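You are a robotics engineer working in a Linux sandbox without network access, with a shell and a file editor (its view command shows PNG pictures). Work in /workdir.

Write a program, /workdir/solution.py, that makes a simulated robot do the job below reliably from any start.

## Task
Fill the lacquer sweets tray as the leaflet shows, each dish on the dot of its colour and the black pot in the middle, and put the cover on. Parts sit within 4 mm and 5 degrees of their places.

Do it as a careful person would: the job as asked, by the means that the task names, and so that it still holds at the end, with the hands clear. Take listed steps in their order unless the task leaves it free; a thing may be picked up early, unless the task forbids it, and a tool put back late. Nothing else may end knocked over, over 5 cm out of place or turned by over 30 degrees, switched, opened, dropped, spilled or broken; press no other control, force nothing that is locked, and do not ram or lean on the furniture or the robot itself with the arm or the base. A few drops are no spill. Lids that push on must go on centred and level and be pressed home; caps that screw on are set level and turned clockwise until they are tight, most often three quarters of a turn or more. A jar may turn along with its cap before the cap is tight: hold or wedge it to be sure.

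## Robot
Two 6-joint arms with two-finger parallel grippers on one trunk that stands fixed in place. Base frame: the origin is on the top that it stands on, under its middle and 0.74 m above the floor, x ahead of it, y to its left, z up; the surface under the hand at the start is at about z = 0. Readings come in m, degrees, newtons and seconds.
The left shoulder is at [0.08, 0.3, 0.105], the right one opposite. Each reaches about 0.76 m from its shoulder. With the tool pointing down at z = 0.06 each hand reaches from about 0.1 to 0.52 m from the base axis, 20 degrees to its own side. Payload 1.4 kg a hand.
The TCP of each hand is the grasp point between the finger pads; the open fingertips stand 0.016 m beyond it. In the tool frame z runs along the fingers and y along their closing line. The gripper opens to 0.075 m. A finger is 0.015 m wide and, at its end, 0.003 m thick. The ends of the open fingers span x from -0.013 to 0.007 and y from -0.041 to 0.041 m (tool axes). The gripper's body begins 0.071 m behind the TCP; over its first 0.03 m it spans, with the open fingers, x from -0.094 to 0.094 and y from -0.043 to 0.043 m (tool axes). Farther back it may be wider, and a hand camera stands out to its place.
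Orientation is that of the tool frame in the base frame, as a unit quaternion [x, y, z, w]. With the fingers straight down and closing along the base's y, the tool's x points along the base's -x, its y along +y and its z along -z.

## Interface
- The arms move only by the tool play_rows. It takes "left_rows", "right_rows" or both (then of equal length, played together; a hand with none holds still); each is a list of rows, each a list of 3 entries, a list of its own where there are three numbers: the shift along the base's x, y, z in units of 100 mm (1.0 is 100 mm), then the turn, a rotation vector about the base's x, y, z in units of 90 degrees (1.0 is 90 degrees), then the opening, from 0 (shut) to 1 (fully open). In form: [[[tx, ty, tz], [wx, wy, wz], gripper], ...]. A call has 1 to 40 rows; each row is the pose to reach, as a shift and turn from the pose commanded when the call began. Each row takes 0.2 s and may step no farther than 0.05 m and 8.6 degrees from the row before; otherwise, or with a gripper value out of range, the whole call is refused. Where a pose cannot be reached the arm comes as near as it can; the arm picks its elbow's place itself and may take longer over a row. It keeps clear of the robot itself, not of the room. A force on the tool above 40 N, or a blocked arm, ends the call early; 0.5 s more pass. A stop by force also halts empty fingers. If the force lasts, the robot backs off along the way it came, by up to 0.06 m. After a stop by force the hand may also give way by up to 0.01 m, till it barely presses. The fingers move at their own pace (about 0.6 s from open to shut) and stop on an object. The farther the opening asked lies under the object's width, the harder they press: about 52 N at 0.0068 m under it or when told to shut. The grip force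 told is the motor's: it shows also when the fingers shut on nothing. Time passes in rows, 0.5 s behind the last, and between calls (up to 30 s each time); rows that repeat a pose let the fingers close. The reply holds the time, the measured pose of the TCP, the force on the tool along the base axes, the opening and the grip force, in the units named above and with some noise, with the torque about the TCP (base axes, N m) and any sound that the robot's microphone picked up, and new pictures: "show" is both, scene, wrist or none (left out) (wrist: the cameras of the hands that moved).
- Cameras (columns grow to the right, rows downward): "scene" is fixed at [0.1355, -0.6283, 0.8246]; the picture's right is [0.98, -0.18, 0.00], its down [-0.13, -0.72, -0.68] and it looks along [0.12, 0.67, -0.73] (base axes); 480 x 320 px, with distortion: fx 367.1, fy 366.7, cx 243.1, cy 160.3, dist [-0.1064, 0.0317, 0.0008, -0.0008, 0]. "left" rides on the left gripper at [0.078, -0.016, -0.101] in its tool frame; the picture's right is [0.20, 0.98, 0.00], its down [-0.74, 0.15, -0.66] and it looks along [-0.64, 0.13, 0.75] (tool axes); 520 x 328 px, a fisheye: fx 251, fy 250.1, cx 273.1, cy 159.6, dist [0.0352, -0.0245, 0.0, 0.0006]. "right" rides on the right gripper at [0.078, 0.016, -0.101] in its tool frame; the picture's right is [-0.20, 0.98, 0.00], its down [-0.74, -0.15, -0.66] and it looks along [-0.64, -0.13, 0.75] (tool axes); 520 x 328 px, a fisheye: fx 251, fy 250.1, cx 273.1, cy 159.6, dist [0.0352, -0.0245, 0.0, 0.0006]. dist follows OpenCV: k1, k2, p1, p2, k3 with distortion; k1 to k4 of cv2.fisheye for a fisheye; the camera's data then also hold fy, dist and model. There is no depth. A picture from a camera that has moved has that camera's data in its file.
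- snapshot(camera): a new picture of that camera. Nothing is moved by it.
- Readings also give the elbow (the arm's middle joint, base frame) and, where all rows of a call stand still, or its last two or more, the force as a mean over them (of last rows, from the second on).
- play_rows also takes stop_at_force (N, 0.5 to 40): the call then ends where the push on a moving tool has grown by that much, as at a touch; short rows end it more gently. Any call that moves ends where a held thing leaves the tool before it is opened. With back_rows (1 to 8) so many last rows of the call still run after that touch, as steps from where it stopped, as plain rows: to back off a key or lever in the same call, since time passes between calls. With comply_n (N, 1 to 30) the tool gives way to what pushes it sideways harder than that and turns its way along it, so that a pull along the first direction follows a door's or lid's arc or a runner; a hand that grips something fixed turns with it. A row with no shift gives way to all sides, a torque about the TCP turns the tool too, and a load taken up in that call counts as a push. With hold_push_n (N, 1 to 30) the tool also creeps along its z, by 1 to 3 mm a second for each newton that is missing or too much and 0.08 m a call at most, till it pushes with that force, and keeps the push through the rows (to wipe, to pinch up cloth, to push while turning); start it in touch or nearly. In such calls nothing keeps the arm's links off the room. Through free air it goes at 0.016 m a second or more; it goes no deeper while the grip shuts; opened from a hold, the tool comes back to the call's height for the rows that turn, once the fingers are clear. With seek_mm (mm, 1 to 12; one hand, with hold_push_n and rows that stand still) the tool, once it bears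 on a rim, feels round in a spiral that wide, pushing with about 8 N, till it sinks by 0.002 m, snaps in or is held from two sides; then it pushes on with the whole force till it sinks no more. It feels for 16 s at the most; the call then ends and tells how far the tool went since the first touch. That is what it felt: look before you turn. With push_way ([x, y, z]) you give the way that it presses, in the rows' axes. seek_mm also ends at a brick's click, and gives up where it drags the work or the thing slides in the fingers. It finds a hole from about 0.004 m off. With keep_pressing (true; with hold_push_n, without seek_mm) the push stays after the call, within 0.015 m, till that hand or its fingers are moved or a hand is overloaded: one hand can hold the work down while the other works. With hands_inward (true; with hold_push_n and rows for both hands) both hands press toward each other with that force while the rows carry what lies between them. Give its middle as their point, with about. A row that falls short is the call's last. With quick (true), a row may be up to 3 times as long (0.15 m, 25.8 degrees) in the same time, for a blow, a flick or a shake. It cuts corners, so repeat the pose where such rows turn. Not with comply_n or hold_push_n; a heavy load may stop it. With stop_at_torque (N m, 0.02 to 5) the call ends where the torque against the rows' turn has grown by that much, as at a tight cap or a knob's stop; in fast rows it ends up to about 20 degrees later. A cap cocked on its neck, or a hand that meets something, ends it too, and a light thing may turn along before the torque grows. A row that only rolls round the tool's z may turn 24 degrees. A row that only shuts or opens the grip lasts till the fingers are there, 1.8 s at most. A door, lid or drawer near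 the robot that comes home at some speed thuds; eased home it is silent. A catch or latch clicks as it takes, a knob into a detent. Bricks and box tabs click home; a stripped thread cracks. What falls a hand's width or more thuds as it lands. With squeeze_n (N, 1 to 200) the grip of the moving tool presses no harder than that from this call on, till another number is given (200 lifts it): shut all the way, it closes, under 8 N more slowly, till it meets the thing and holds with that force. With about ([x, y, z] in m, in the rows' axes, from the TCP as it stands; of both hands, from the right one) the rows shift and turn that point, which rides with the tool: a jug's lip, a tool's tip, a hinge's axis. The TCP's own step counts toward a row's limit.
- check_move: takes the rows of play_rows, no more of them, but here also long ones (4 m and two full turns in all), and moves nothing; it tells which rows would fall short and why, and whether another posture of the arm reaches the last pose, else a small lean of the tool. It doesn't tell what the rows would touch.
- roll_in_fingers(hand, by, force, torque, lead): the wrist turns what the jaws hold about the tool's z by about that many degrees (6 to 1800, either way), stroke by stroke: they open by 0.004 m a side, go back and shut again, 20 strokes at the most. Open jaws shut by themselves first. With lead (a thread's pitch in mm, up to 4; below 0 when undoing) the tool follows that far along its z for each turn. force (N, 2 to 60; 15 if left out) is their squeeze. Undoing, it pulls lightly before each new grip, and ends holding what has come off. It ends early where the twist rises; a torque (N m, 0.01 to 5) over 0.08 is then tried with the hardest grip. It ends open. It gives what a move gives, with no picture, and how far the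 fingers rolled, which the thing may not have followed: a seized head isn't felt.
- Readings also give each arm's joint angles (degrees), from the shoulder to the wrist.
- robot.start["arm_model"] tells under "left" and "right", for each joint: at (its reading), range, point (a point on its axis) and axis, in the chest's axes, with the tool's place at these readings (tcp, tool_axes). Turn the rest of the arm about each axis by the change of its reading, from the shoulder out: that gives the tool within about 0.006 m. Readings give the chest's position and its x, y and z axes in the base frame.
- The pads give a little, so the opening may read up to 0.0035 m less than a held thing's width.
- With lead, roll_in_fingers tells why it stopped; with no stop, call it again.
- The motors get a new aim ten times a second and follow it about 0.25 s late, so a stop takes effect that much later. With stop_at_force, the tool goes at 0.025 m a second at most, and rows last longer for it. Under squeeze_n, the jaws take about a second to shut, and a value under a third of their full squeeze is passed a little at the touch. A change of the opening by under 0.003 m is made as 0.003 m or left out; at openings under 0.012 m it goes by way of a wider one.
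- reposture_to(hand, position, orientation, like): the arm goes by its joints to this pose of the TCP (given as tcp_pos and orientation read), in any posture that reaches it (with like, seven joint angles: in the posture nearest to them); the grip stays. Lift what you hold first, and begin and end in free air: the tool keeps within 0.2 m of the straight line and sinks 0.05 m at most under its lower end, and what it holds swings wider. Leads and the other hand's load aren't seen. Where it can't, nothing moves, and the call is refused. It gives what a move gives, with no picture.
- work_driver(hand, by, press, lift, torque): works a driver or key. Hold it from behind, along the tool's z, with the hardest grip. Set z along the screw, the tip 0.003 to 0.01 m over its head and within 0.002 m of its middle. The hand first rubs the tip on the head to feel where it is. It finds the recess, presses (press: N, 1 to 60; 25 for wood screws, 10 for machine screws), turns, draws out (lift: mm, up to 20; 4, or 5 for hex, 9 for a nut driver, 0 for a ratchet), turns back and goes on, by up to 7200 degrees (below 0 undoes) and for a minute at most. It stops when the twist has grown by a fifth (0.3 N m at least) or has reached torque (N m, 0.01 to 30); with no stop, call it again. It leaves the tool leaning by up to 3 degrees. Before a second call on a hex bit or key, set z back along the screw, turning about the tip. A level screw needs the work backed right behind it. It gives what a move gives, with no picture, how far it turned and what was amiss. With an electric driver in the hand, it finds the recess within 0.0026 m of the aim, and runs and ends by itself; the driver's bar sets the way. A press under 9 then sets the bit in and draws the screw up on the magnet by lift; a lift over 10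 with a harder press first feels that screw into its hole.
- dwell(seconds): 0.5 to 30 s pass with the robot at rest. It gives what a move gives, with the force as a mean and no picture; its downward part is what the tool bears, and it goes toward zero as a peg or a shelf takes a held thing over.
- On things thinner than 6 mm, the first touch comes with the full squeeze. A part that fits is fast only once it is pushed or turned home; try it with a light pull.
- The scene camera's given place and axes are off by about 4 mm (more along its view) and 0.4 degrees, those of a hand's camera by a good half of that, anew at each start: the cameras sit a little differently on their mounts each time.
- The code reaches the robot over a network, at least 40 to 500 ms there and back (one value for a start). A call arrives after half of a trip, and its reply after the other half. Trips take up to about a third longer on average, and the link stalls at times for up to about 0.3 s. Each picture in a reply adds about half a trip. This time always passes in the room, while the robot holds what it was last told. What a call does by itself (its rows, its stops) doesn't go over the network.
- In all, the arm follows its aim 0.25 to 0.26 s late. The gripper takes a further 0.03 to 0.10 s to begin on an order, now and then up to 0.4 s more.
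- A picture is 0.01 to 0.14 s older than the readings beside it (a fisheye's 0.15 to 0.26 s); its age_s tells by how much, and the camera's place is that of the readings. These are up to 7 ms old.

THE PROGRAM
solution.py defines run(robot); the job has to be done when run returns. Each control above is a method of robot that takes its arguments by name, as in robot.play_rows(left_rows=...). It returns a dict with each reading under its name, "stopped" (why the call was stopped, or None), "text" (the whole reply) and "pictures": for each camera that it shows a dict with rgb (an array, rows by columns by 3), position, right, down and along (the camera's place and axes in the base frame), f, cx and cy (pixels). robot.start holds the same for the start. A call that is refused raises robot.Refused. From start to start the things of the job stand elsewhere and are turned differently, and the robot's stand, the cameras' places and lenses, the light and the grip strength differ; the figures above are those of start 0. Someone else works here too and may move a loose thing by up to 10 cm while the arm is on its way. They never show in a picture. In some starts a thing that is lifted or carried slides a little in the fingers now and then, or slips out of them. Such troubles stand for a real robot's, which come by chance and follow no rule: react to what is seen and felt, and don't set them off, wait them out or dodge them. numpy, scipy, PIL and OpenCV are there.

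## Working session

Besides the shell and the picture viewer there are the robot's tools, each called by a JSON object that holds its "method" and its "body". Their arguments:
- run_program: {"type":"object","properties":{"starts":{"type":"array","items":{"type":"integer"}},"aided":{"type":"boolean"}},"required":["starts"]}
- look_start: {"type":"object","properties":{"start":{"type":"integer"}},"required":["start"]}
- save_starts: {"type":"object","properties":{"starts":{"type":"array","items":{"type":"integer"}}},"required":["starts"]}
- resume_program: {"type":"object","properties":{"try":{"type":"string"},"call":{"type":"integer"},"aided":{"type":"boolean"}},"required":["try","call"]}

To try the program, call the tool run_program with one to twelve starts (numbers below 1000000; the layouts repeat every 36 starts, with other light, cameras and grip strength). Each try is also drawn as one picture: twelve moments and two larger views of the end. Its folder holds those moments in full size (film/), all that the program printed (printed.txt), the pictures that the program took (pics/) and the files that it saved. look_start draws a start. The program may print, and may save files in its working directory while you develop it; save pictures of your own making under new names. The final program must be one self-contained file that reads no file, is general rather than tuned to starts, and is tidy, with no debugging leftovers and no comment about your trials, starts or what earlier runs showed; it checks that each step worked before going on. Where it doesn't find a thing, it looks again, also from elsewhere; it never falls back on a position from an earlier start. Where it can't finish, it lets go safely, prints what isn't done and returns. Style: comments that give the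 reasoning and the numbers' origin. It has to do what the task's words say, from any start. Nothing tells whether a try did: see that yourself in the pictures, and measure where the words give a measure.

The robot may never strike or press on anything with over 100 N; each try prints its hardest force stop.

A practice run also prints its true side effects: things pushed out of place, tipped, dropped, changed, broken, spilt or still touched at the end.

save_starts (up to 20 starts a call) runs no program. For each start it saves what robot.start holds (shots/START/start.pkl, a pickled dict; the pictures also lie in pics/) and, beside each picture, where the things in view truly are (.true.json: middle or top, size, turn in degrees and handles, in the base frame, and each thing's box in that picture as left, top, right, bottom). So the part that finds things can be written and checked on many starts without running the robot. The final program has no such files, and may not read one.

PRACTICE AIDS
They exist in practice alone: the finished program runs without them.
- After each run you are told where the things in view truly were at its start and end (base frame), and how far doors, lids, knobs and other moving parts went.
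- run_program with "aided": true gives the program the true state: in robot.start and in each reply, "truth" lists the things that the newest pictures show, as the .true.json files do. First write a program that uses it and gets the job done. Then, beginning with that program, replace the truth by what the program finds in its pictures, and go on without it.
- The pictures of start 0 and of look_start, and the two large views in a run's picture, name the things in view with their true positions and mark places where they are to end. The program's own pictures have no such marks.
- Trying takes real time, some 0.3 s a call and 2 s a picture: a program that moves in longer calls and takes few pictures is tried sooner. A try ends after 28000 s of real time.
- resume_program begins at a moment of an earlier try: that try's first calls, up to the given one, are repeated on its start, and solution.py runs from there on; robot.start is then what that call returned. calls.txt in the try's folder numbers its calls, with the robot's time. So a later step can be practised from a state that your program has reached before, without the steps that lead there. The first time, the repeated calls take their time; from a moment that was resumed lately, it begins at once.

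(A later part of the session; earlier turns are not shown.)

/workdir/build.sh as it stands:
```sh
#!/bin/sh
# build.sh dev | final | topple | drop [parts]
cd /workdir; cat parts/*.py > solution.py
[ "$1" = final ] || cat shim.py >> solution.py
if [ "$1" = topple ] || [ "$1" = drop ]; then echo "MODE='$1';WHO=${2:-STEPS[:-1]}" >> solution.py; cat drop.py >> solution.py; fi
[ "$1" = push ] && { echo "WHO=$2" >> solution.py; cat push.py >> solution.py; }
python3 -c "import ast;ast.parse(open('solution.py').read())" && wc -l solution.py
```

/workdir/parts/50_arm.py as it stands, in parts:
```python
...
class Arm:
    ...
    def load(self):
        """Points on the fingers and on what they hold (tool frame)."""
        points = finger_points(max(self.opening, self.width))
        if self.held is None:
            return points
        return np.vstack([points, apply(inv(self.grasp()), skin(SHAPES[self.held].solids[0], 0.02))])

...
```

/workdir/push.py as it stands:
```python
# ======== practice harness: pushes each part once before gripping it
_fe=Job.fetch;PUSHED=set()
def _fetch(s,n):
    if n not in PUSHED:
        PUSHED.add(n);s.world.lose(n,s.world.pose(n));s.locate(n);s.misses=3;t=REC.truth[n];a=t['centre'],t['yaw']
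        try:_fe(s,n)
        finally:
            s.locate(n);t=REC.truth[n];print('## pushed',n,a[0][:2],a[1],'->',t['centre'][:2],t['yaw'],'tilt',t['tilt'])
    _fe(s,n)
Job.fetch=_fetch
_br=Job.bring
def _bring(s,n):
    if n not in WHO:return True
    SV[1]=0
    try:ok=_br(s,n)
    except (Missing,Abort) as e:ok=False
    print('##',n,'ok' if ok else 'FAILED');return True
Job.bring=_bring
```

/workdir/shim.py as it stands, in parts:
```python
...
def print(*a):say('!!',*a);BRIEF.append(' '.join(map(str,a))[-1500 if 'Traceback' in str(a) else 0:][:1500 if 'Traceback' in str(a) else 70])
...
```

```bash
cd /workdir && cat parts/60_world.py; sed -n 80,200p shim.py
```

```text
# ---------------------------------------------------------------- keeping track of the parts


def best_fit(fits):
    return max((fit for fit in fits if fit.merit() > 0.25), key=Fit.merit, default=None)


class World:
    """Where every part is, as the pictures tell it."""

    def __init__(self, estimate):
        self.estimate = estimate
        self.flat = set()    # parts that lie flat on the table, with their places in the estimate
        self.askew = {}      # poses of the parts that do not
        self.seated = set()  # parts that are in their places in the tray
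        self.placed = None   # the part that was last let go in its place, unless taken up since
        self.last_seen = {}  # where the parts were that have gone missing
        self.fallen = set()  # parts that may have come to lie on or against something
        self.rng = np.random.default_rng(0)

    def pose(self, name):
        if name in self.seated:
            return self.pose("tray") @ seat(name) if "tray" in self.flat else None
        return self.estimate.part(name) if name in self.flat else self.askew.get(name)

    def whereabouts(self, name):
        """Where a part is, or else where it was last."""
        return self.last_seen.get(name) if self.pose(name) is None else self.pose(name)

    def known(self):
        return [name for name in SHAPES if self.pose(name) is not None]

    def forget(self, name):
        self.flat.discard(name)
        self.askew.pop(name, None)
        self.seated.discard(name)

    def lose(self, name, T):
        self.forget(name)
        self.last_seen[name] = T

    def lay(self, name, T):
        self.forget(name)
        self.flat.add(name)
        self.estimate.put(name, T)

    def on_tray(self, T):
        return "tray" in self.flat and np.linalg.norm((T - self.pose("tray"))[:2, 3]) < 0.13

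    def model(self, name):
        """The shape to search for and the group to fit. Seated parts move with the tray and hide
        most of it, so they join its group."""
        if name != "tray":
            return SHAPES[name], [(SHAPES[name], np.eye(4), 1.0)]
        shape = tray_shape(self.seated & set(DOTS))
        return shape, [(shape, np.eye(4), 1.0)] + [(SHAPES[part], seat(part), 0.3) for part in sorted(self.seated)]

    def screens(self, view, name):
        """The other things, which may stand in front of a part."""
        skip = {name, *self.seated} if name == "tray" else {name}
        return view.carried + [(SHAPES[other], inv(view.pose) @ self.pose(other))
                               for other in self.known() if other not in skip]

    def fit(self, view, name, start, prior, sigma, twins=False):
        """Fit a part's edges from this start (camera frame); for a dish, from its twins as well."""
        shape, group = self.model(name)
        fits = []
        for twin in shape.twins if twins and name in DOTS else [np.eye(4)]:
            fits.append(fit_edges(view, group, start @ twin, prior @ twin, sigma, self.screens(view, name)))
            guises = [shape, RED_ON_RED] if name == "red" and self.on_tray(view.pose @ fits[-1].pose) else [shape]
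            fits[-1].match = max(match(view, guise, fits[-1].pose[None])[0] for guise in guises)
        return max(fits, key=Fit.merit)

    def peer(self, view):
        """Look at the filled tray through the cover's window; tell whether it is where it should be.
        Glare spoils the colours and many of the edges, so only poses near the expected one are tried."""
        T = inv(view.pose) @ self.pose("tray")
        starts = [T] + [T @ shift(*offset) for offset in hexagon(0.006)]
        fit = max((self.fit(view, "tray", start, start, spread(1, 2, 5, 3)) for start in starts),
                  key=lambda fit: fit.support)
        found = fit.support > 0.22 and fit.amount > 15 and self.estimate.observe("tray", view.hand, view.q, fit)
        view.pose = self.estimate.camera(view.hand, view.q)
        return found

    def track(self, view, name, expected):
        """Fit a part where it is expected; None if it is not there. Where glare has taken its
        colours, clear edges are enough."""
        T = inv(view.pose) @ expected
        sigma = spread(2, 6, 15, 6) if name in self.flat else spread(8, 8, 15, 10)
        fit = self.fit(view, name, T, T, sigma)
        if fit.support < 0.7:
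            start = search(view, self.model(name)[0], [T], spread(0.7, 5, 8, 2), self.rng)[0]
            prior = T @ rot_z(yaw_of(inv(T) @ start))
            fit = max(fit, self.fit(view, name, start, prior, sigma, twins=True), key=Fit.merit)
        return fit if fit.amount > 15 and (fit.support > 0.45 and fit.match > 0.15 or fit.support > 0.7) else None

    def in_seat(self, view, name):
        """Whether the picture shows a part in its place. On the floor between the ribs it is within
        2 mm of it; perched on a rib or the rim, it is higher or tilts by over 4 degrees. Most of it
        is hidden there, so a pose off the floor is believed only if it explains clearly more. A part
        that has dropped nearby has to show more clearly than one that was put there."""
        placed = name == self.placed
        if "tray" not in self.flat:
            return False
        if not placed and gap(self.pose("tray") @ seat(name), self.whereabouts(name))[0] > 0.06:
            return False
        if name == "cover":
            self.peer(view)
        else:
            self.update(view, "tray")
        T = inv(view.pose) @ self.pose("tray") @ seat(name)
        fit, free = self.fit(view, name, T, T, spread(0.7, 3, 3, 0.8)), self.track(view, name, view.pose @ T)
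        if free and free.support > 1.15 * fit.support + 0.02 and (inv(T) @ free.pose)[2, 3] > -0.003:
            fit = free
        elif fit.support < 0.4 or fit.amount < 15 or fit.support * fit.match < (0.03 if placed else 0.12):
            return False
        off = to_vector(inv(T) @ fit.pose @ nearest_turn(name, fit.pose, T))
        return np.hypot(*off[3:5]) < 0.0035 and off[5] < 0.004 and np.abs(off[:3]).max() < 4 * DEG

    def taken(self, name, T, margin=0.01):
        """Whether another thing stands here; the sweets in one dish can look like another dish."""
        middle = T[:3, 3] * [1, 1, 0] + 0.003 * UP
        return any(SHAPES[other].solids[0].distance(apply(inv(self.pose(other)), middle[None]))[0] < margin
                   for other in self.known() if other not in (name, "leaflet", *self.seated))

    def candidates(self, view, name, fallen):
        """Blobs that may be a part. One that has fallen is near where it fell, even if moved since."""
        ignore = np.any([view.mask(solid, inv(view.pose), 4) for solid in FIXTURES], axis=0)
        if name not in ("tray", "cover"):
            for other in ["cover", "leaflet"] + ([] if fallen else ["tray"]):
                if self.pose(other) is not None:
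                    ignore |= view.mask(SHAPES[other].solids[0], inv(view.pose) @ self.pose(other), 0)
        if fallen:
            ignore |= np.linalg.norm(view.ground(0.02) - self.whereabouts(name)[:2, 3], axis=-1) > 0.28
        return blobs(view, SHAPES[name], ignore)

    def seeds(self, view, points, radius, height):
        """Level poses over a blob. It may be a whole part or only its rim, so try its middle as well."""
        seeds = np.zeros((500, 6))
        seeds[:, 2] = self.rng.uniform(-np.pi, np.pi, len(seeds))
        seeds[:, 3:5] = points[self.rng.integers(len(points), size=len(seeds))]
        seeds[::2, 3:5] = points.mean(0) + self.rng.normal(size=(len(seeds) // 2, 2)) * 0.3 * radius
        seeds[:, 5] = np.maximum(self.rng.uniform(-height / 2, height, len(seeds)), 0)
        return inv(view.pose) @ to_pose(seeds)

    def standing(self, view, name):
        """Fits of a part that stands on the table, anywhere in the picture."""
        shape = self.model(name)[0]
        for points in self.candidates(view, name, False):
            seeds = self.seeds(view, points, shape.radius, 0)
            T, score = search(view, shape, seeds, spread(0.7, 12, 200 * shape.radius, 3), self.rng)
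            if score > 0.25 and not self.taken(name, view.pose @ T):
                prior = inv(view.pose) @ levelled(view.pose @ T)
                yield self.fit(view, name, T, prior, spread(2, 10, 30, 10), twins=True)

    def leaning(self, view, name):
        """Fits of a part that has fallen onto the tray or against something."""
        leads = [(SHAPES[name], points) for points in self.candidates(view, name, True)]
        if name == "red" and "tray" in self.flat:
            off_tray = np.linalg.norm(view.ground(DISH_TOP) - self.pose("tray")[:2, 3], axis=-1) > 0.15
            leads += [(RED_ON_RED, points) for points in blobs(view, RED_ON_RED, off_tray)]
        for shape, points in leads:
            seeds = self.seeds(view, points, shape.radius, 0.045)
            T, score = search(view, shape, seeds, spread(10, 12, 10, 8), self.rng)
            if score > 0.25:
                yield self.fit(view, name, T, T, spread(15, 10, 20, 20), twins=True)

    def toppled(self, view, name):
        """Fits of a part that lies on a wall or on its lid: on the table, or else anyhow on something.
        A plain red wall could be seen into any part of the tray or the cover."""
        shape = SHAPES[name]
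        rests = RIGHTING[name][:4] if name in DOTS else RIGHTING[name][-2:]
        for points, grip in itertools.product(self.candidates(view, name, True), rests):
            aloft = self.taken(name, shift(*points.mean(0)), 0.03)
            if aloft and name == "red":
                continue
            seeds = self.seeds(view, points, shape.radius, 0.045 * aloft)
            scatter = spread(10, 12, 10, 8) if aloft else spread(0.7, 12, 10, 3)
            T, score = search(view, shape, seeds, scatter, self.rng, inv(grip.frame))
            if score > 0.35:
                prior = T if aloft else inv(view.pose) @ levelled(view.pose @ T @ grip.frame) @ inv(grip.frame)
                yield self.fit(view, name, T, prior, spread(10, 10, 15, 15) if aloft else spread(3, 3, 8, 8))

    def find(self, view, name):
        """The best fit of a part anywhere in the picture, or None. That it has toppled is believed
        only if this explains clearly more."""
        if name not in self.fallen:
            return best_fit(self.standing(view, name))
        best = best_fit([*self.standing(view, name), *self.leaning(view, name)])
        if name == "cover":
            return best
        lying = best_fit(self.toppled(view, name)) if best is None or best.merit() < 0.6 else None
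        if lying is not None and (best is None or best.merit() < 0.85 * lying.merit()):
            best = lying
        if best is None or lid_outward(view, name, best):
            return best
        self.last_seen[name] = view.pose @ best.pose  # it needs a look from another side
        return None

    def record(self, view, name, fit):
        """Enter a fit: as another look at a part, as its new place, or as a pose off the table."""
        T = view.pose @ fit.pose
        if name in self.fallen and self.taken(name, T):
            self.forget(name)
            self.askew[name] = T
        elif not (name in self.flat and self.estimate.observe(name, view.hand, view.q, fit)):
            self.lay(name, T)
            if not self.estimate.observe(name, view.hand, view.q, fit) and name != "tray":
                self.flat.discard(name)
                self.askew[name] = T
        view.pose = self.estimate.camera(view.hand, view.q)

    def in_sight(self, view, name):
        """The share of a part's outline that should show in this picture, if it is near enough."""
        T = inv(view.pose) @ self.pose(name)
        if np.linalg.norm(T[:3, 3]) > 0.45:
            return 0.0
        shape = SHAPES[name]
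        return view.shows(apply(T, at_height(shape.outline, shape.height)), self.screens(view, name)).mean()

    def update(self, view, name):
        """Find a part in this picture, where it was or elsewhere; tell whether it was found."""
        if name in self.fallen and self.in_seat(view, name):
            self.forget(name)
            self.seated.add(name)
            return True
        fit = self.track(view, name, self.pose(name)) if self.pose(name) is not None else None
        if fit is not None and name in self.fallen and name not in ("cover", self.placed):
            lid_outward(view, name, fit)
        fit = fit or self.find(view, name)
        if fit is not None:
            self.record(view, name, fit)
        return fit is not None

    def glance(self, view, skip):
        """Check on whatever else is in plain sight, since someone may have moved it."""
        for name in sorted(self.flat - set(skip)):
            if self.in_sight(view, name) > 0.7:
                self.update(view, name)

    def take_stock(self, views, names):
        """Find parts in a set of pictures. The best find says where a part is; the other finds
        that agree with it calibrate the arms."""
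        finds = [(name, view, self.find(view, name)) for name in names for view in views]
        finds = sorted((find for find in finds if find[2]), key=lambda find: -find[2].merit())
        for name, view, fit in finds:
            T = view.pose @ fit.pose
            if self.pose(name) is None and name in self.fallen:
                self.askew[name] = T
            elif self.pose(name) is None and not self.taken(name, T):
                self.lay(name, T)
            if name in self.flat and view.hand is not None:
                distance, angle = gap(T @ nearest_turn(name, T, self.pose(name)), self.pose(name))
                if distance < 0.06 and angle < 15 * DEG:
                    self.estimate.arrive(view.hand, view.q)
                    self.estimate.observe(name, view.hand, view.q, fit)
                    for other in views:
                        if other.hand is not None:
                            other.pose = self.estimate.camera(other.hand, other.q)

    def find_leaflet(self, views):
        """It only has to be kept clear of, so a coarse grid over the far side of the table will do."""
        grid = np.array([(0, 0, yaw * DEG, x, y, 0) for yaw in range(-114, -65, 6)
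                         for x in np.arange(0.52, 0.74, 0.01) for y in np.arange(-0.4, 0.4, 0.02)])
        poses = to_pose(grid)
        scores = sum(match(view, SHAPES["leaflet"], inv(view.pose) @ poses) ** 2 for view in views)
        if scores.max() > 0.15:
            self.askew["leaflet"] = poses[scores.argmax()]


    SV[1]+=1
    if SV[1]>3:raise Abort('too many surveys')
_wrap(Job,'survey',before=_lim)
def run(robot):
    global REC,JOB
    REC=Rec(robot);t0=time.time()
    try:JOB=Job(REC);JOB.do()
    except (Exception,Abort):print(traceback.format_exc())
    finally:
        print('cpu %.0f real %.0f'%(time.process_time(),time.time()-t0))
        builtins.print('\n'.join(BRIEF[-8:]))
        if not isinstance(robot.start.get('replay'),bool):
            open('diag.txt','w').write('\n'.join(DIAG)+'\n')
            for n,k,r in REC.log:
                r.pop('text',0)
                for p in (r.get('pictures') or {}).values():p.pop('rgb',0)
            pickle.dump(REC.log,open('log.pkl','wb'))
```

```bash
cd /workdir && rm -rf parts_v9 && cp -r parts parts_v9 && ./build.sh final && cp solution.py sol_final_2.py && awk 'length>120' solution.py | wc -l; grep -n "open(\|truth\|pickle" solution.py; cat measure.py
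```

```text
2045 solution.py
0
# end places (x, y, z, turn) in the order tray red yellow green orange blue white pot cover
import sys,numpy as np
for line in sys.stdin:
    if not line.strip():continue
    name,rest=line.split(':');v=np.array(rest.replace(',',' ').replace(';',' ').split(),float).reshape(9,4)
    tx,ty,_,ta=v[0];d=[];a=[];z=[]
    for k,(x,y,h,t) in enumerate(v[1:]):
        if k<6:
            b=np.radians(ta+60*k+90);g=(tx+.0582*np.cos(b),ty+.0582*np.sin(b));a.append((t-ta-60*k+180)%360-180);z.append(h-.026)
        else:g=(tx,ty);a.append((t-ta+30)%60-30);z.append(h-(.036,.053)[k-6])
        d.append(np.hypot(x-g[0],y-g[1]))
    print(name,'worst offset %.1f mm, turn %.0f deg, height %.0f mm'%(1e3*max(d),np.abs(a).max(),1e3*np.abs(z).max()))
```

{"method": "run_program", "body": {"starts": [7200,4033,4039,4045,4051,4057]}}

```text
start 7200: the program ran to its end; ended at 693 s after 493 calls; force stops 0; side effects: none; picture: runs/034_start7200/film.png
truly, at the start (base frame, m): lacquer sweets tray middle [0.349, 0.096, 0.012], turned -87.0 degrees; red sweets dish middle [0.184, 0.213, 0.018], turned -88.0 degrees; yellow sweets dish middle [0.142, 0.032, 0.018], turned 138.0 degrees; green sweets dish middle [0.294, 0.319, 0.018], turned -100.0 degrees; orange sweets dish middle [0.44, 0.314, 0.018], turned -154.0 degrees; blue sweets dish middle [0.068, -0.151, 0.018], turned 24.0 degrees; white sweets dish middle [0.183, 0.416, 0.018], turned -77.0 degrees; melon seed pot middle [0.55, 0.141, 0.028], turned -99.0 degrees; lacquer cover middle [0.4, -0.198, 0.045], turned -112.0 degrees; leaflet middle [0.706, 0.05, 0.133], turned -93.0 degrees
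truly, at the end (base frame, m): lacquer sweets tray middle [0.349, 0.096, 0.012], turned -87.0 degrees; red sweets dish middle [0.407, 0.1, 0.026], turned -86.0 degrees; yellow sweets dish middle [0.375, 0.148, 0.026], turned -26.0 degrees; green sweets dish middle [0.316, 0.144, 0.026], turned 34.0 degrees; orange sweets dish middle [0.292, 0.093, 0.026], turned 95.0 degrees; blue sweets dish middle [0.323, 0.044, 0.026], turned 154.0 degrees; white sweets dish middle [0.383, 0.048, 0.026], turned -147.0 degrees; melon seed pot middle [0.349, 0.096, 0.036], turned -27.0 degrees; lacquer cover middle [0.349, 0.095, 0.053], turned -26.0 degrees
blue: no grip reached it where it stood
blue: it did not go down into its place
blue: it did not go down into its place
blue: it did not go down into its place
The tray is filled and covered.

start 4033: the program ran to its end; ended at 577 s after 333 calls; force stops 0; side effects: none; picture: runs/034_start4033/film.png
truly, at the start (base frame, m): lacquer sweets tray middle [0.38, 0.225, 0.012], turned -176.0 degrees; red sweets dish middle [0.409, 0.419, 0.018], turned -116.0 degrees; yellow sweets dish middle [0.182, -0.203, 0.018], turned -72.0 degrees; green sweets dish middle [0.362, 0.548, 0.018], turned -132.0 degrees; orange sweets dish middle [0.126, 0.489, 0.018], turned -142.0 degrees; blue sweets dish middle [0.23, -0.057, 0.018], turned -83.0 degrees; white sweets dish middle [0.187, 0.176, 0.018], turned 128.0 degrees; melon seed pot middle [0.188, 0.388, 0.028], turned -72.0 degrees; lacquer cover middle [0.529, -0.132, 0.045], turned -5.0 degrees; leaflet middle [0.691, 0.246, 0.133], turned -77.0 degrees
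truly, at the end (base frame, m): lacquer sweets tray middle [0.38, 0.225, 0.012], turned -176.0 degrees; red sweets dish middle [0.383, 0.166, 0.026], turned -176.0 degrees; yellow sweets dish middle [0.432, 0.199, 0.026], turned -116.0 degrees; green sweets dish middle [0.428, 0.258, 0.026], turned -56.0 degrees; orange sweets dish middle [0.375, 0.283, 0.026], turned 4.0 degrees; blue sweets dish middle [0.327, 0.25, 0.026], turned 64.0 degrees; white sweets dish middle [0.331, 0.193, 0.026], turned 124.0 degrees; melon seed pot middle [0.38, 0.226, 0.036], turned -116.0 degrees; lacquer cover middle [0.38, 0.224, 0.053], turned -57.0 degrees
The tray is filled and covered.

start 4039: the program ran to its end; ended at 473 s after 284 calls; force stops 0; side effects: none; picture: runs/034_start4039/film.png
truly, at the start (base frame, m): lacquer sweets tray middle [0.383, 0.2, 0.012], turned -89.0 degrees; red sweets dish middle [0.184, 0.387, 0.018], turned -155.0 degrees; yellow sweets dish middle [0.204, 0.043, 0.018], turned -56.0 degrees; green sweets dish middle [0.115, 0.499, 0.018], turned 147.0 degrees; orange sweets dish middle [0.556, 0.126, 0.018], turned -115.0 degrees; blue sweets dish middle [0.291, -0.143, 0.018], turned 75.0 degrees; white sweets dish middle [0.22, 0.262, 0.018], turned -99.0 degrees; melon seed pot middle [0.542, 0.446, 0.028], turned -160.0 degrees; lacquer cover middle [0.499, -0.151, 0.045], turned -176.0 degrees; leaflet middle [0.724, 0.233, 0.133], turned -91.0 degrees
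truly, at the end (base frame, m): lacquer sweets tray middle [0.383, 0.2, 0.012], turned -89.0 degrees; red sweets dish middle [0.441, 0.2, 0.026], turned -89.0 degrees; yellow sweets dish middle [0.41, 0.25, 0.026], turned -29.0 degrees; green sweets dish middle [0.352, 0.249, 0.026], turned 32.0 degrees; orange sweets dish middle [0.325, 0.198, 0.026], turned 91.0 degrees; blue sweets dish middle [0.353, 0.149, 0.026], turned 151.0 degrees; white sweets dish middle [0.412, 0.149, 0.026], turned -149.0 degrees; melon seed pot middle [0.382, 0.199, 0.036], turned -149.0 degrees; lacquer cover middle [0.383, 0.199, 0.053], turned -90.0 degrees
The tray is filled and covered.

start 4045: the program ran to its end; ended at 472 s after 277 calls; force stops 0; side effects: none; picture: runs/034_start4045/film.png
truly, at the start (base frame, m): lacquer sweets tray middle [0.36, -0.1, 0.012], turned -90.0 degrees; red sweets dish middle [0.129, 0.086, 0.018], turned -91.0 degrees; yellow sweets dish middle [0.355, -0.289, 0.018], turned 174.0 degrees; green sweets dish middle [0.349, 0.298, 0.018], turned -131.0 degrees; orange sweets dish middle [0.17, -0.06, 0.018], turned -53.0 degrees; blue sweets dish middle [0.203, -0.503, 0.018], turned 141.0 degrees; white sweets dish middle [0.22, 0.259, 0.018], turned -35.0 degrees; melon seed pot middle [0.333, 0.103, 0.028], turned -141.0 degrees; lacquer cover middle [0.422, -0.441, 0.045], turned -179.0 degrees; leaflet middle [0.734, -0.086, 0.133], turned -80.0 degrees
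truly, at the end (base frame, m): lacquer sweets tray middle [0.36, -0.1, 0.012], turned -90.0 degrees; red sweets dish middle [0.417, -0.099, 0.026], turned -90.0 degrees; yellow sweets dish middle [0.389, -0.049, 0.026], turned -31.0 degrees; green sweets dish middle [0.331, -0.049, 0.026], turned 30.0 degrees; orange sweets dish middle [0.302, -0.1, 0.026], turned 91.0 degrees; blue sweets dish middle [0.331, -0.15, 0.026], turned 150.0 degrees; white sweets dish middle [0.388, -0.15, 0.026], turned -150.0 degrees; melon seed pot middle [0.359, -0.1, 0.036], turned 150.0 degrees; lacquer cover middle [0.36, -0.101, 0.053], turned -150.0 degrees
orange: the orange has moved
The tray is filled and covered.

start 4051: the program ran to its end; ended at 536 s after 316 calls; force stops 0; side effects: none; picture: runs/034_start4051/film.png
truly, at the start (base frame, m): lacquer sweets tray middle [0.397, -0.07, 0.012], turned 114.0 degrees; red sweets dish middle [0.191, 0.02, 0.018], turned 101.0 degrees; yellow sweets dish middle [0.181, -0.189, 0.018], turned 126.0 degrees; green sweets dish middle [0.446, 0.183, 0.018], turned 25.0 degrees; orange sweets dish middle [0.33, 0.19, 0.018], turned 99.0 degrees; blue sweets dish middle [0.257, -0.409, 0.018], turned -19.0 degrees; white sweets dish middle [0.215, 0.216, 0.018], turned 56.0 degrees; melon seed pot middle [0.619, 0.115, 0.028], turned -113.0 degrees; lacquer cover middle [0.445, -0.359, 0.045], turned -90.0 degrees; leaflet middle [0.731, -0.198, 0.133], turned -86.0 degrees
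truly, at the end (base frame, m): lacquer sweets tray middle [0.396, -0.07, 0.012], turned 114.0 degrees; red sweets dish middle [0.342, -0.095, 0.026], turned 114.0 degrees; yellow sweets dish middle [0.389, -0.128, 0.026], turned 173.0 degrees; green sweets dish middle [0.442, -0.104, 0.026], turned -126.0 degrees; orange sweets dish middle [0.45, -0.046, 0.026], turned -66.0 degrees; blue sweets dish middle [0.401, -0.011, 0.026], turned -6.0 degrees; white sweets dish middle [0.349, -0.036, 0.026], turned 54.0 degrees; melon seed pot middle [0.396, -0.07, 0.036], turned 173.0 degrees; lacquer cover middle [0.395, -0.071, 0.053], turned 174.0 degrees
orange: the orange has moved
The tray is filled and covered.

start 4057: the program ran to its end; ended at 488 s after 284 calls; force stops 0; side effects: none; picture: runs/034_start4057/film.png
truly, at the start (base frame, m): lacquer sweets tray middle [0.28, -0.075, 0.012], turned -1.0 degrees; red sweets dish middle [0.525, 0.277, 0.018], turned 43.0 degrees; yellow sweets dish middle [0.248, -0.283, 0.018], turned 131.0 degrees; green sweets dish middle [0.393, 0.228, 0.018], turned 14.0 degrees; orange sweets dish middle [0.207, 0.156, 0.018], turned -124.0 degrees; blue sweets dish middle [0.151, -0.445, 0.018], turned 121.0 degrees; white sweets dish middle [0.262, 0.415, 0.018], turned 114.0 degrees; melon seed pot middle [0.458, 0.062, 0.028], turned -91.0 degrees; lacquer cover middle [0.49, -0.344, 0.045], turned -88.0 degrees; leaflet middle [0.738, -0.02, 0.133], turned -91.0 degrees
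truly, at the end (base frame, m): lacquer sweets tray middle [0.28, -0.075, 0.012], turned -1.0 degrees; red sweets dish middle [0.281, -0.017, 0.026], turned 0.0 degrees; yellow sweets dish middle [0.229, -0.046, 0.026], turned 59.0 degrees; green sweets dish middle [0.23, -0.103, 0.026], turned 120.0 degrees; orange sweets dish middle [0.279, -0.133, 0.026], turned 179.0 degrees; blue sweets dish middle [0.33, -0.105, 0.026], turned -121.0 degrees; white sweets dish middle [0.331, -0.047, 0.026], turned -60.0 degrees; melon seed pot middle [0.281, -0.075, 0.036], turned -60.0 degrees; lacquer cover middle [0.281, -0.074, 0.053], turned 180.0 degrees
blue: the blue has moved
The tray is filled and covered.
```

```bash
cd /workdir && cat > ends2.txt <<'E'
7200: 0.349 0.096 0.012 -87; 0.407 0.1 0.026 -86; 0.375 0.148 0.026 -26; 0.316 0.144 0.026 34; 0.292 0.093 0.026 95; 0.323 0.044 0.026 154; 0.383 0.048 0.026 -147; 0.349 0.096 0.036 -27; 0.349 0.095 0.053 -26
4033: 0.38 0.225 0.012 -176; 0.383 0.166 0.026 -176; 0.432 0.199 0.026 -116; 0.428 0.258 0.026 -56; 0.375 0.283 0.026 4; 0.327 0.25 0.026 64; 0.331 0.193 0.026 124; 0.38 0.226 0.036 -116; 0.38 0.224 0.053 -57
4039: 0.383 0.2 0.012 -89; 0.441 0.2 0.026 -89; 0.41 0.25 0.026 -29; 0.352 0.249 0.026 32; 0.325 0.198 0.026 91; 0.353 0.149 0.026 151; 0.412 0.149 0.026 -149; 0.382 0.199 0.036 -149; 0.383 0.199 0.053 -90
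4045: 0.36 -0.1 0.012 -90; 0.417 -0.099 0.026 -90; 0.389 -0.049 0.026 -31; 0.331 -0.049 0.026 30; 0.302 -0.1 0.026 91; 0.331 -0.15 0.026 150; 0.388 -0.15 0.026 -150; 0.359 -0.1 0.036 150; 0.36 -0.101 0.053 -150
4051: 0.396 -0.07 0.012 114; 0.342 -0.095 0.026 114; 0.389 -0.128 0.026 173; 0.442 -0.104 0.026 -126; 0.45 -0.046 0.026 -66; 0.401 -0.011 0.026 -6; 0.349 -0.036 0.026 54; 0.396 -0.07 0.036 173; 0.395 -0.071 0.053 174
4057: 0.28 -0.075 0.012 -1; 0.281 -0.017 0.026 0; 0.229 -0.046 0.026 59; 0.23 -0.103 0.026 120; 0.279 -0.133 0.026 179; 0.33 -0.105 0.026 -121; 0.331 -0.047 0.026 -60; 0.281 -0.075 0.036 -60; 0.281 -0.074 0.053 180
E
python3 measure.py < ends2.txt; ls runs/034_start7200 runs/034_start7200/pics | head -20; wc -l runs/034_start7200/calls.txt; grep -n "squeeze" runs/034_start7200/calls.txt | cut -c1-140
```

```text
7200 worst offset 2.4 mm, turn 2 deg, height 0 mm
4033 worst offset 1.4 mm, turn 1 deg, height 0 mm
4039 worst offset 1.8 mm, turn 1 deg, height 0 mm
4045 worst offset 1.6 mm, turn 1 deg, height 0 mm
4051 worst offset 1.6 mm, turn 1 deg, height 0 mm
4057 worst offset 1.5 mm, turn 1 deg, height 0 mm
runs/034_start7200:
calls.txt
film
film.png
pics
printed.txt
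solution.py

runs/034_start7200/pics:
000_left.json
000_left.png
000_right.json
000_right.png
000_scene.json
000_scene.png
006_left.json
006_left.png
008_left.json
008_left.png
011_left.json
493 runs/034_start7200/calls.txt
```

View /workdir/runs/034_start7200/film.png

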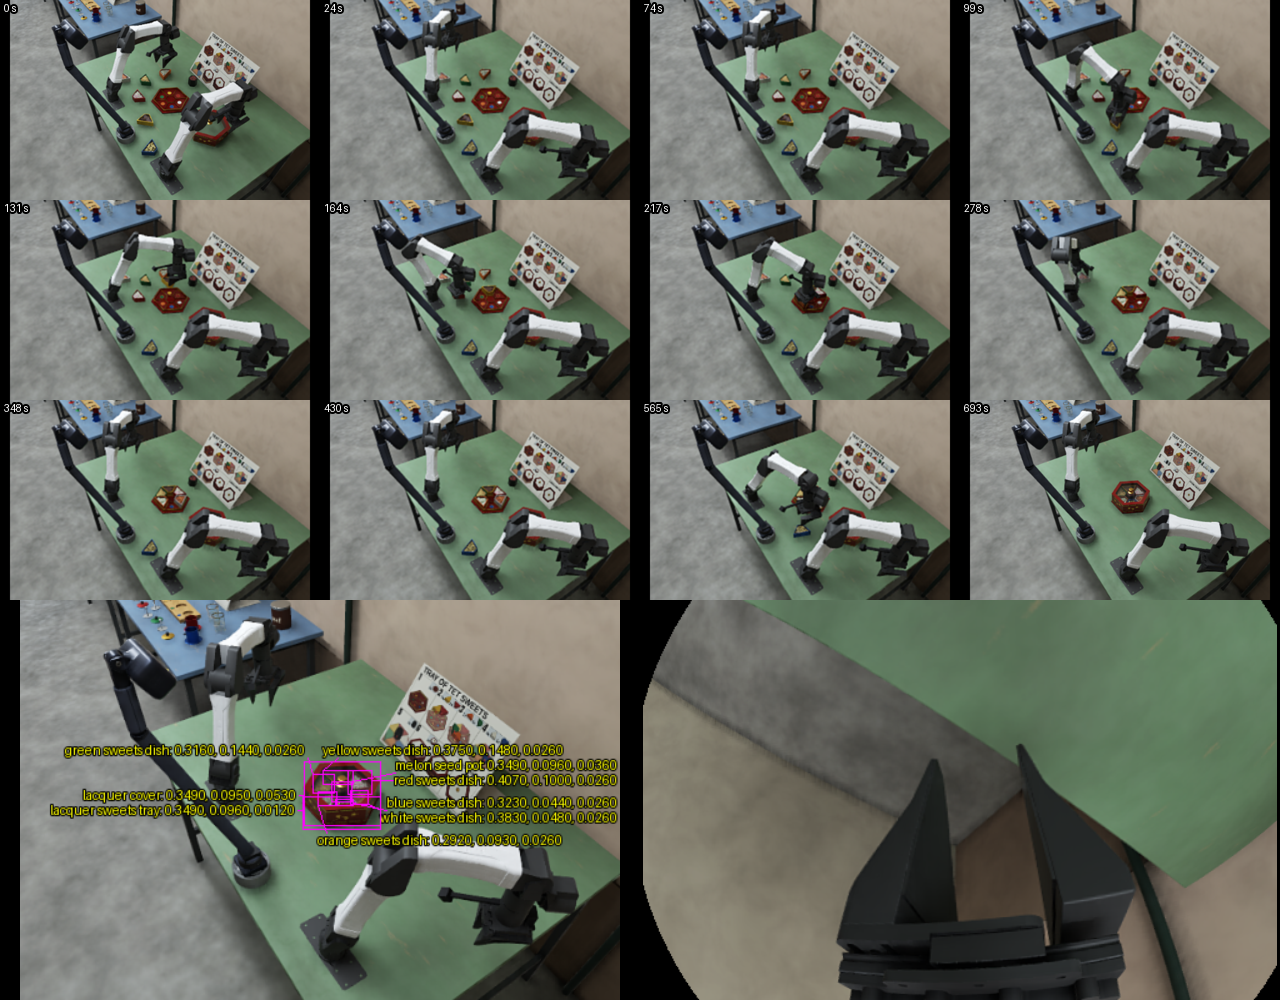

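```bash
cd /workdir && sed -n 205,400p runs/034_start7200/calls.txt | cut -c1-110 | awk '{print}' | grep -v "check_move" | head -150 | tail -120 | cut -c1-100 | head -40; ./build.sh dev
```

```text
205 329.9 s play_rows
207 331.9 s play_rows
210 334.1 s play_rows
213 336.4 s play_rows
218 339.3 s play_rows
223 342.2 s play_rows
225 344.2 s play_rows
230 347.0 s play_rows
233 349.1 s play_rows
235 351.1 s play_rows
237 353.1 s play_rows
240 355.3 s play_rows
242 357.1 s play_rows
244 359.2 s play_rows
246 361.2 s play_rows
250 363.8 s play_rows
254 366.1 s play_rows
257 368.4 s play_rows
259 370.3 s play_rows
261 372.3 s play_rows
263 377.9 s play_rows
264 378.1 s snapshot
265 381.8 s play_rows
267 383.8 s play_rows
269 385.9 s play_rows
271 387.9 s play_rows
274 394.1 s play_rows
275 395.9 s play_rows
279 398.4 s play_rows
281 400.4 s play_rows
283 402.8 s play_rows
285 404.6 s play_rows
291 407.8 s play_rows
295 410.1 s play_rows
297 412.1 s play_rows
300 414.4 s play_rows
303 416.7 s play_rows
306 419.0 s play_rows
309 421.1 s play_rows
311 423.1 s play_rows
2141 solution.py
```

{"method": "run_program", "body": {"starts": [7200], "aided": true}}

```text
start 7200: the program ran to its end; ended at 634 s after 456 calls; force stops 0; side effects: none; picture: runs/035_start7200/film.png
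truly, at the start (base frame, m): lacquer sweets tray middle [0.349, 0.096, 0.012], turned -87.0 degrees; red sweets dish middle [0.184, 0.213, 0.018], turned -88.0 degrees; yellow sweets dish middle [0.142, 0.032, 0.018], turned 138.0 degrees; green sweets dish middle [0.294, 0.319, 0.018], turned -100.0 degrees; orange sweets dish middle [0.44, 0.314, 0.018], turned -154.0 degrees; blue sweets dish middle [0.068, -0.151, 0.018], turned 24.0 degrees; white sweets dish middle [0.183, 0.416, 0.018], turned -77.0 degrees; melon seed pot middle [0.55, 0.141, 0.028], turned -99.0 degrees; lacquer cover middle [0.4, -0.198, 0.045], turned -112.0 degrees; leaflet middle [0.706, 0.05, 0.133], turned -93.0 degrees
truly, at the end (base frame, m): lacquer sweets tray middle [0.349, 0.096, 0.012], turned -87.0 degrees; red sweets dish middle [0.407, 0.1, 0.026], turned -86.0 degrees; yellow sweets dish middle [0.375, 0.148, 0.026], turned -26.0 degrees; green sweets dish middle [0.316, 0.144, 0.026], turned 33.0 degrees; orange sweets dish middle [0.291, 0.093, 0.026], turned 94.0 degrees; blue sweets dish middle [0.324, 0.043, 0.026], turned 153.0 degrees; white sweets dish middle [0.38, 0.046, 0.026], turned -146.0 degrees; melon seed pot middle [0.349, 0.097, 0.036], turned 154.0 degrees; lacquer cover middle [0.349, 0.096, 0.053], turned -27.0 degrees
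blue: no grip reached it where it stood
blue: right hand out of reach, approached as far as the arm can
blue: no grip reached it where it stood
The tray is filled and covered.
cpu 63 real 791
```

```bash
cd /workdir && awk '/white seated/{f=1} f' runs/035_start7200/diag.txt | grep -v glance | cut -c1-200 | awk '/   check/{c++; if(c>14 && c%8) next} {print}' | head -90
```

```text
184   302 ** inspect white seated TRUE [  1.2   0.6   0.5] yaw 1 tilt 0
187   311    check right 0.066 row 29: the arm would meet the robot's body; short by 0.018 m and 0.0 degrees; no clear posture reaches the last pose from here)
188   311    check right 0.066 row 29: the arm would meet the robot's body; short by 0.018 m and 0.0 degrees; no clear posture reaches the last pose from here)
190   313    check right 0.075 row 29: the arm would meet the robot's body; short by 0.014 m and 0.0 degrees; no clear posture reaches the last pose from here)
191   313    check right 0.075 row 29: the arm would meet the robot's body; short by 0.014 m and 0.0 degrees; no clear posture reaches the last pose from here)
192   313    check right 0.075 row 29: the arm would meet the robot's body; short by 0.01 m and 0.0 degrees; no clear posture reaches the last pose from here)
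194   316    check right 0.066 row 28: the arm would meet the robot's body; short by 0.004 m and 0.0 degrees; no clear posture reaches the last pose from here)
196   318    check left 0.075 row 29: the arm would meet the robot's body; short by 0.013 m and 0.0 degrees; no clear posture reaches the last pose from here)
198   320    check right 0.075 row 29: the arm would meet the robot's body; short by 0.01 m and 0.0 degrees; no clear posture reaches the last pose from here)
199   320    check left 0.075 row 29: the arm would meet the robot's body; short by 0.015 m and 0.0 degrees; no clear posture reaches the last pose from here)
201   322    check left 0.066 row 29: the arm would meet the robot's body; short by 0.017 m and 0.0 degrees; no clear posture reaches the last pose from here)
202   322    check right 0.075 row 29: the arm would meet the robot's body; short by 0.014 m and 0.0 degrees; no clear posture reaches the last pose from here)
204   324    check left 0.075 row 29: the arm would meet the robot's body; short by 0.012 m and 0.0 degrees; no clear posture reaches the last pose from here)
205   324    check left 0.075 row 29: the arm would meet the robot's body; short by 0.01 m and 0.0 degrees; no clear posture reaches the last pose from here; it
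206   324    check left 0.075 row 29: the arm would meet the robot's body; short by 0.016 m and 0.0 degrees; no clear posture reaches the last pose from here)
208   324    check right 0.075 row 29: the arm would meet the robot's body; short by 0.011 m and 0.0 degrees; no clear posture reaches the last pose from here)
222   337    check left 0.075 row 29: the arm would meet the robot's body; short by 0.01 m and 0.0 degrees; no clear posture reaches the last pose from here; it
236   350    check right 0.066 row 29: the arm would meet the robot's body; short by 0.018 m and 0.0 degrees; no clear posture reaches the last pose from here)
249   360    check left 0.075 row 29: the arm would meet the robot's body; short by 0.01 m and 0.0 degrees; no clear posture reaches the last pose from here)
260   367    check right 0.075 row 29: the arm would meet the robot's body; short by 0.015 m and 0.0 degrees; no clear posture reaches the last pose from here)
264   371 !! blue: no grip reached it where it stood
266   377    find blue False sup 0.82 amt 122 match 0.86 [ -0.3  -0.3  24.4][ 66.1 -149.3   1.3]
274   387    check right 0.075 row 29: the arm would meet the robot's body; short by 0.014 m and 0.0 degrees; no clear posture reaches the last pose from here)
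283   391 == pick blue right tilt 10 lean 0 open 66 dev [  0.0] at [ 66.0 -149.0   0.0] ptilt 0 q [ 68.2 -10.1 137.6  59.8  -6.9  43.3]
285   397    track blue sup 0.97 amt 129 match 0.98 [  1.2  -1.4  -0.1][ -0.3  -1.0  -0.3]
286   399    play right {} stopped: right hand out of reach, approached  width 66.0 F [ -0.2   0.6   1.4] [ -0.1  -0.3  -0.2][  1.3  -0.0  -9.9]
286   399 !! blue: right hand out of reach, approached as far as the arm can
289   407    check left 0.075 row 29: the arm would meet the robot's body; short by 0.01 m and 0.0 degrees; no clear posture reaches the last pose from here; it
298   409    check right 0.075 row 29: the arm would meet the robot's body; short by 0.013 m and 0.0 degrees; no clear posture reaches the last pose from here)
309   418    check left 0.066 row 29: the arm would meet the robot's body; short by 0.012 m and 0.0 degrees; no clear posture reaches the last pose from here)
322   428    check left 0.075 row 29: the arm would meet the robot's body; short by 0.017 m and 0.0 degrees; no clear posture reaches the last pose from here)
333   435    check left 0.066 row 29: the arm would meet the robot's body; short by 0.017 m and 0.0 degrees; no clear posture reaches the last pose from here; i
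346   447    check left 0.066 row 29: the arm would meet the robot's body; short by 0.015 m and 0.0 degrees; no clear posture reaches the last pose from here)
358   456    check left 0.066 row 28: the arm would meet the robot's body; short by 0.007 m and 0.0 degrees; no clear posture reaches the last pose from here)
359   456 == shove blue [  0.0   0.0  24.3][ 65.7 -150.3   0.0] [0.068, -0.151, 0.018]
364   476    play right {'stop_at_force': 15} stopped: None width 30.0 F [  0.0   0.4   1.4] [  0.3  -0.0   0.3][  0.4   0.4  -0.1]
365   480    play right {'stop_at_force': 15} stopped: None width 30.0 F [ -1.8   2.7   0.2] [  0.3  -0.1   0.3][ -0.1   0.0   0.0]
366   481 !! blue: no grip reached it where it stood
368   486    find blue False sup 0.78 amt 118 match 0.92 [ -0.3  -0.7  27.9][120.6 -149.7  -0.4]
369   486 == pick blue right tilt 0 lean 0 open 75 dev [  0.0] at [120.1 -149.8   0.0] ptilt 0 q [ 60.6 -13.8 137.5  56.3   0.0  32.5]
371   490    track blue sup 0.93 amt 139 match 0.98 [ -0.3  -0.5   0.1][  0.9  -0.4  -1.0]
373   493    track blue sup 0.97 amt 152 match 0.95 [ -0.0  -0.6  -0.1][  1.0   0.4  -0.2]
375   497    play right {'stop_at_force': 15} stopped: None width 74.8 F [ -0.6  -0.4   2.8] [  0.0   0.1  -0.1][  0.1   0.5  -0.4]
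375   497    settled [  0.0   0.1  -0.1][  0.1   0.5  -0.4] F [ -0.6  -0.4   2.8]
376   500    play right {'squeeze_n': 30} stopped: None width 55.6 F [  0.1   0.5  -0.2] 
377   500    in hand FRESH sup 0.68 amt 109 [  0.1  -0.4  -0.3][  0.4   0.2  -0.2]
378   502 == insert blue
380   507    track tray sup 0.72 amt 137 match 0.55 [  0.4   1.0   0.5][ -1.2   0.8   3.4]
380   507    held vs seat [  0.3  -0.2  -0.8][ -0.3   0.8  67.6] TRUE [ -0.9   0.8  67.5] yaw 0 tilt 1
381   509    play right {'stop_at_force': 15} stopped: None width 55.6 F [  3.9   6.4   2.0] [ -0.3  -0.2   0.6][ -0.6   0.8   1.5]
382   510    settled [ -0.2   0.0  -0.1][ -0.6   0.4   1.2] F [ -1.5  -0.7  -2.6]
383   510    track tray sup 0.66 amt 136 match 0.55 [  0.3   0.6   0.3][ -1.2  -0.8   1.0]
383   510    held vs seat [  0.5   0.0  -0.2][ -1.4   0.6  43.5] TRUE [ -2.2   1.3  43.5] yaw 0 tilt 1
384   513    play right {'stop_at_force': 15} stopped: None width 55.6 F [  2.8   3.6   0.6] [ -0.1   0.0  -0.0][ -0.0   0.3  -0.5]
384   513    settled [ -0.1   0.0  -0.0][ -0.0   0.3  -0.5] F [  2.8   3.6   0.6]
385   513    track tray sup 0.62 amt 125 match 0.59 [  0.9   0.0   0.2][  0.2  -0.1   0.2]
385   513    held vs seat [  0.2  -0.2  -0.0][ -1.2   0.0  22.1] TRUE [ -3.1   0.8  21.5] yaw 1 tilt 1
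386   515    play right {'stop_at_force': 15} stopped: None width 55.6 F [  2.5   5.5  -0.4] [ -0.1   0.1  -0.2][ -1.0  -0.1   0.8]
389   518    settled [  0.1  -0.1  -0.1][  0.3   0.9  -0.3] F [  3.4   5.9   0.4]
390   520    play right {'stop_at_force': 15} stopped: None width 55.6 F [ -0.9   0.2   2.0] [  0.6  -0.2   0.0][ -0.9   0.3  -3.5]
391   520    track tray sup 0.56 amt 101 match 0.51 [  0.8   0.2  -0.0][ -0.1   0.6  -0.5]
391   520    held vs seat [ -0.5  -0.2  -0.1][  0.1   0.0   2.6] TRUE [ -0.9   0.8   2.5] yaw 1 tilt 1
394   524    track tray sup 0.66 amt 158 match 0.51 [ -0.1   0.6  -0.0][ -2.0  -1.2   1.8]
394   524    flat fit blue sup 0.92 amt 133 match 0.41 [  0.3  -0.2  -0.0][ -0.6   0.4  -1.1]
394   524    track blue sup 0.91 amt 131 match 0.41 [ -1.1  -2.5  -0.3][  1.5  -0.3  -3.1]
394   524 ** inspect blue seated TRUE [ -1.8   0.4   0.5] yaw 0 tilt 0
397   533 == pick pot left tilt 20 lean 0 open 70 dev [  0.0] at [548.6 139.2   0.0] ptilt 0 q [-19.5  52.9  42.8  68.5 -12.4 -37.1]
399   538    track pot sup 0.91 amt  86 match 0.79 [ -0.2  -0.8   0.7][  3.2  -0.9  -1.9]
401   541    track pot sup 0.88 amt  96 match 0.83 [  0.4  -1.1   1.1][  2.2   0.4  -2.2]
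406   548    play left {'stop_at_force': 15} stopped: None width 70.1 F [  9.1  -3.7   1.4] [ -0.1   0.0  -0.2][ -0.2   1.0   0.9]
406   548    settled [ -0.1   0.0  -0.2][ -0.2   1.0   0.9] F [  9.1  -3.7   1.4]
407   551    play left {'squeeze_n': 30} stopped: None width 49.5 F [ -7.5   2.0  -3.0] 
408   551    in hand FRESH sup 0.73 amt  79 [  0.0   0.7  -0.0][ -0.6  -0.9   0.6]
409   553 == insert pot
411   557    track tray sup 0.74 amt 116 match 0.62 [ -0.3  -0.4  -0.4][  2.8   0.5   0.2]
411   557    held vs seat [ -0.3   0.6   1.0][ -1.9   1.2  68.3] TRUE [ -4.0   0.2  68.5] yaw 2 tilt 0
412   559    play left {'stop_at_force': 15} stopped: None width 49.5 F [  4.1  -2.3   0.7] [  0.1   0.4  -0.5][  1.2  -1.0   1.2]
413   560    settled [  0.0  -0.1  -0.2][  0.3  -0.1  -0.3] F [ -1.7   0.6  -2.7]
414   560    track tray sup 0.81 amt 123 match 0.64 [  0.0  -0.3   0.4][ -0.2   1.1  -0.4]
414   560    held vs seat [ -0.3  -0.1   0.1][  0.9  -0.9  45.4] TRUE [ -1.1  -1.9  44.5] yaw 1 tilt 1
415   563    play left {'stop_at_force': 15} stopped: None width 49.5 F [ -0.6  -0.3   0.8] [  0.1  -0.1  -0.0][ -1.4  -0.6  -1.9]
416   564    settled [  0.1   0.1  -0.2][  0.1   0.0  -0.5] F [ -0.9  -1.8   2.1]
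417   564    track tray sup 0.82 amt 127 match 0.63 [ -0.1   0.1   0.3][  0.1   0.2  -0.2]
417   564    held vs seat [ -0.2  -0.1   0.1][  0.3   0.0  21.7] TRUE [ -1.1  -0.9  21.5] yaw 1 tilt 1
418   566    play left {'stop_at_force': 15} stopped: None width 49.5 F [  0.2  -0.6   1.3] [  0.1  -0.0  -0.1][  0.1  -0.0  -0.3]
418   566    settled [  0.1  -0.0  -0.1][  0.1  -0.0  -0.3] F [  0.2  -0.6   1.3]
419   568    play left {'stop_at_force': 15} stopped: None width 49.5 F [  3.6  -2.7   8.2] [  0.1  -0.1  -0.0][ -1.0  -0.3  -1.9]
420   568    track tray sup 0.84 amt 138 match 0.60 [ -0.3   0.1   0.1][  0.3  -0.3  -0.2]
420   568    held vs seat [ -0.2  -0.2   0.0][  0.7   0.1   0.3] TRUE [ -1.0   0.1   0.5] yaw 1 tilt 1
423   572    track tray sup 0.83 amt 152 match 0.70 [  0.2  -0.3  -0.2][  0.9   0.2   0.2]
```

```bash
cd /workdir && ls runs/034_start7200/pics | grep png | tr '\n' ' '; sed -n 311,420p runs/034_start7200/calls.txt | tr '\n' ';' | sed 's/play_rows/P/g;s/check_move/C/g;s/snapshot/S/g;s/ s / /g'
```

```text
000_left.png 000_right.png 000_scene.png 006_left.png 008_left.png 011_left.png 013_left.png 016_left.png 018_left.png 021_left.png 024_right.png 027_right.png 029_right.png 032_right.png 034_right.png 037_right.png 039_right.png 040_scene.png 046_left.png 048_left.png 053_left.png 058_left.png 065_left.png 070_left.png 072_left.png 077_left.png 081_left.png 083_left.png 085_left.png 091_left.png 095_left.png 099_left.png 102_left.png 106_left.png 110_left.png 113_left.png 117_left.png 120_left.png 124_left.png 128_left.png 130_left.png 135_left.png 139_left.png 141_left.png 146_left.png 153_left.png 156_left.png 161_left.png 163_left.png 167_left.png 171_left.png 173_left.png 175_left.png 181_left.png 185_left.png 189_left.png 191_left.png 196_left.png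 199_left.png 201_left.png 207_left.png 211_left.png 214_left.png 298_right.png 362_right.png 364_right.png 368_right.png 371_right.png 375_right.png 377_right.png 381_right.png 386_right.png 391_right.png 396_right.png 399_right.png 402_right.png 407_right.png 413_right.png 417_right.png 420_right.png 423_right.png 426_right.png 429_right.png 433_right.png 440_right.png 445_right.png 450_right.png 455_left.png 457_left.png 461_left.png 464_left.png 466_left.png 468_left.png 474_left.png 478_left.png 482_left.png 484_left.png 489_left.png 492_left.png 494_left.png 499_left.png 504_left.png 507_left.png 512_right.png 514_right.png 518_right.png 522_right.png 526_right.png 529_right.png 533_right.png 536_right.png 311 423.1 P;312 423.3 C;313 424.9 P;314 425.1 C;315 425.4 C;316 425.6 C;317 427.5 P;318 427.7 C;319 427.9 C;320 428.2 C;321 430.0 P;322 430.2 C;323 430.5 C;324 435.5 P;325 435.7 S;326 438.5 P;327 438.7 S;328 440.2 P;329 442.2 P;330 445.1 P;331 445.4 S;332 447.2 P;333 452.6 P;334 452.9 S;335 455.1 P;336 456.2 P;337 456.4 S;338 458.9 P;339 459.1 S;340 460.8 P;341 461.9 P;342 463.9 P;343 464.0 S;344 466.0 P;345 467.1 P;346 468.7 P;347 470.3 P;348 470.5 S;349 472.6 P;350 473.8 P;351 474.9 P;352 476.5 P;353 476.7 S;354 478.8 dwell;355 480.5 P;356 481.4 reposture_to;357 481.6 S;358 484.0 P;359 485.1 P;360 485.4 S;361 487.8 P;362 488.9 P;363 489.1 S;364 490.9 P;365 492.0 P;366 493.1 P;367 495.0 P;368 495.2 S;369 497.2 P;370 498.3 P;371 499.4 P;372 500.5 P;373 502.1 P;374 502.4 S;375 504.3 P;376 506.0 P;377 506.2 S;378 508.3 dwell;379 510.1 P;380 510.3 S;381 512.7 P;382 513.8 P;383 514.0 S;384 516.5 P;385 517.6 P;386 517.8 S;387 519.5 P;388 521.4 P;389 521.6 S;390 523.5 P;391 525.0 P;392 526.5 P;393 526.7 S;394 528.7 P;395 529.8 P;396 530.9 P;397 532.4 P;398 533.9 P;399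 534.1 S;400 536.2 dwell;401 536.7 C;402 540.0 P;403 541.0 reposture_to;404 541.2 S;405 544.0 P;406 545.7 P;407 548.2 P;408 550.1 P;409 550.3 S;410 558.0 P;411 558.2 C;412 564.6 P;413 564.8 S;414 567.5 P;415 567.7 S;416 569.2 P;417 571.3 P;418 574.5 P;419 574.6 S;420 576.7 P;
```

```bash
cd /workdir && python3 - <<'E'
import cv2,numpy as np,json
d='runs/034_start7200/pics/'
ims=[]
for n in (364,368,371,375,377,381,386,391,396):
    im=cv2.imread(d+'%d_right.png'%n);j=json.load(open(d+'%d_right.json'%n))
    cv2.putText(im,str(n),(10,25),0,.8,(0,255,255),2);ims.append(im);print(n,j['position'],j['along'])
cv2.imwrite('v7200.png',np.vstack([np.hstack(ims[i:i+3]) for i in (0,3,6)]))
E
```

```text
364 [0.0045, -0.1609, 0.1706] [0.5941, 0.0663, -0.8016]
368 [0.0045, -0.1601, 0.1409] [0.5953, 0.0697, -0.8004]
371 [0.3762, -0.0048, 0.2211] [-0.4291, 0.3769, -0.8209]
375 [0.3753, -0.0063, 0.1992] [-0.4214, 0.3774, -0.8246]
377 [0.3749, -0.0061, 0.1777] [-0.4209, 0.3791, -0.8241]
381 [0.3744, -0.0063, 0.1612] [-0.4065, 0.3789, -0.8314]
386 [0.3737, -0.0049, 0.1618] [-0.3911, 0.3807, -0.8379]
391 [0.3755, -0.0048, 0.1615] [-0.405, 0.377, -0.8329]
396 [0.3756, -0.0047, 0.2228] [-0.4356, 0.3704, -0.8204]
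```

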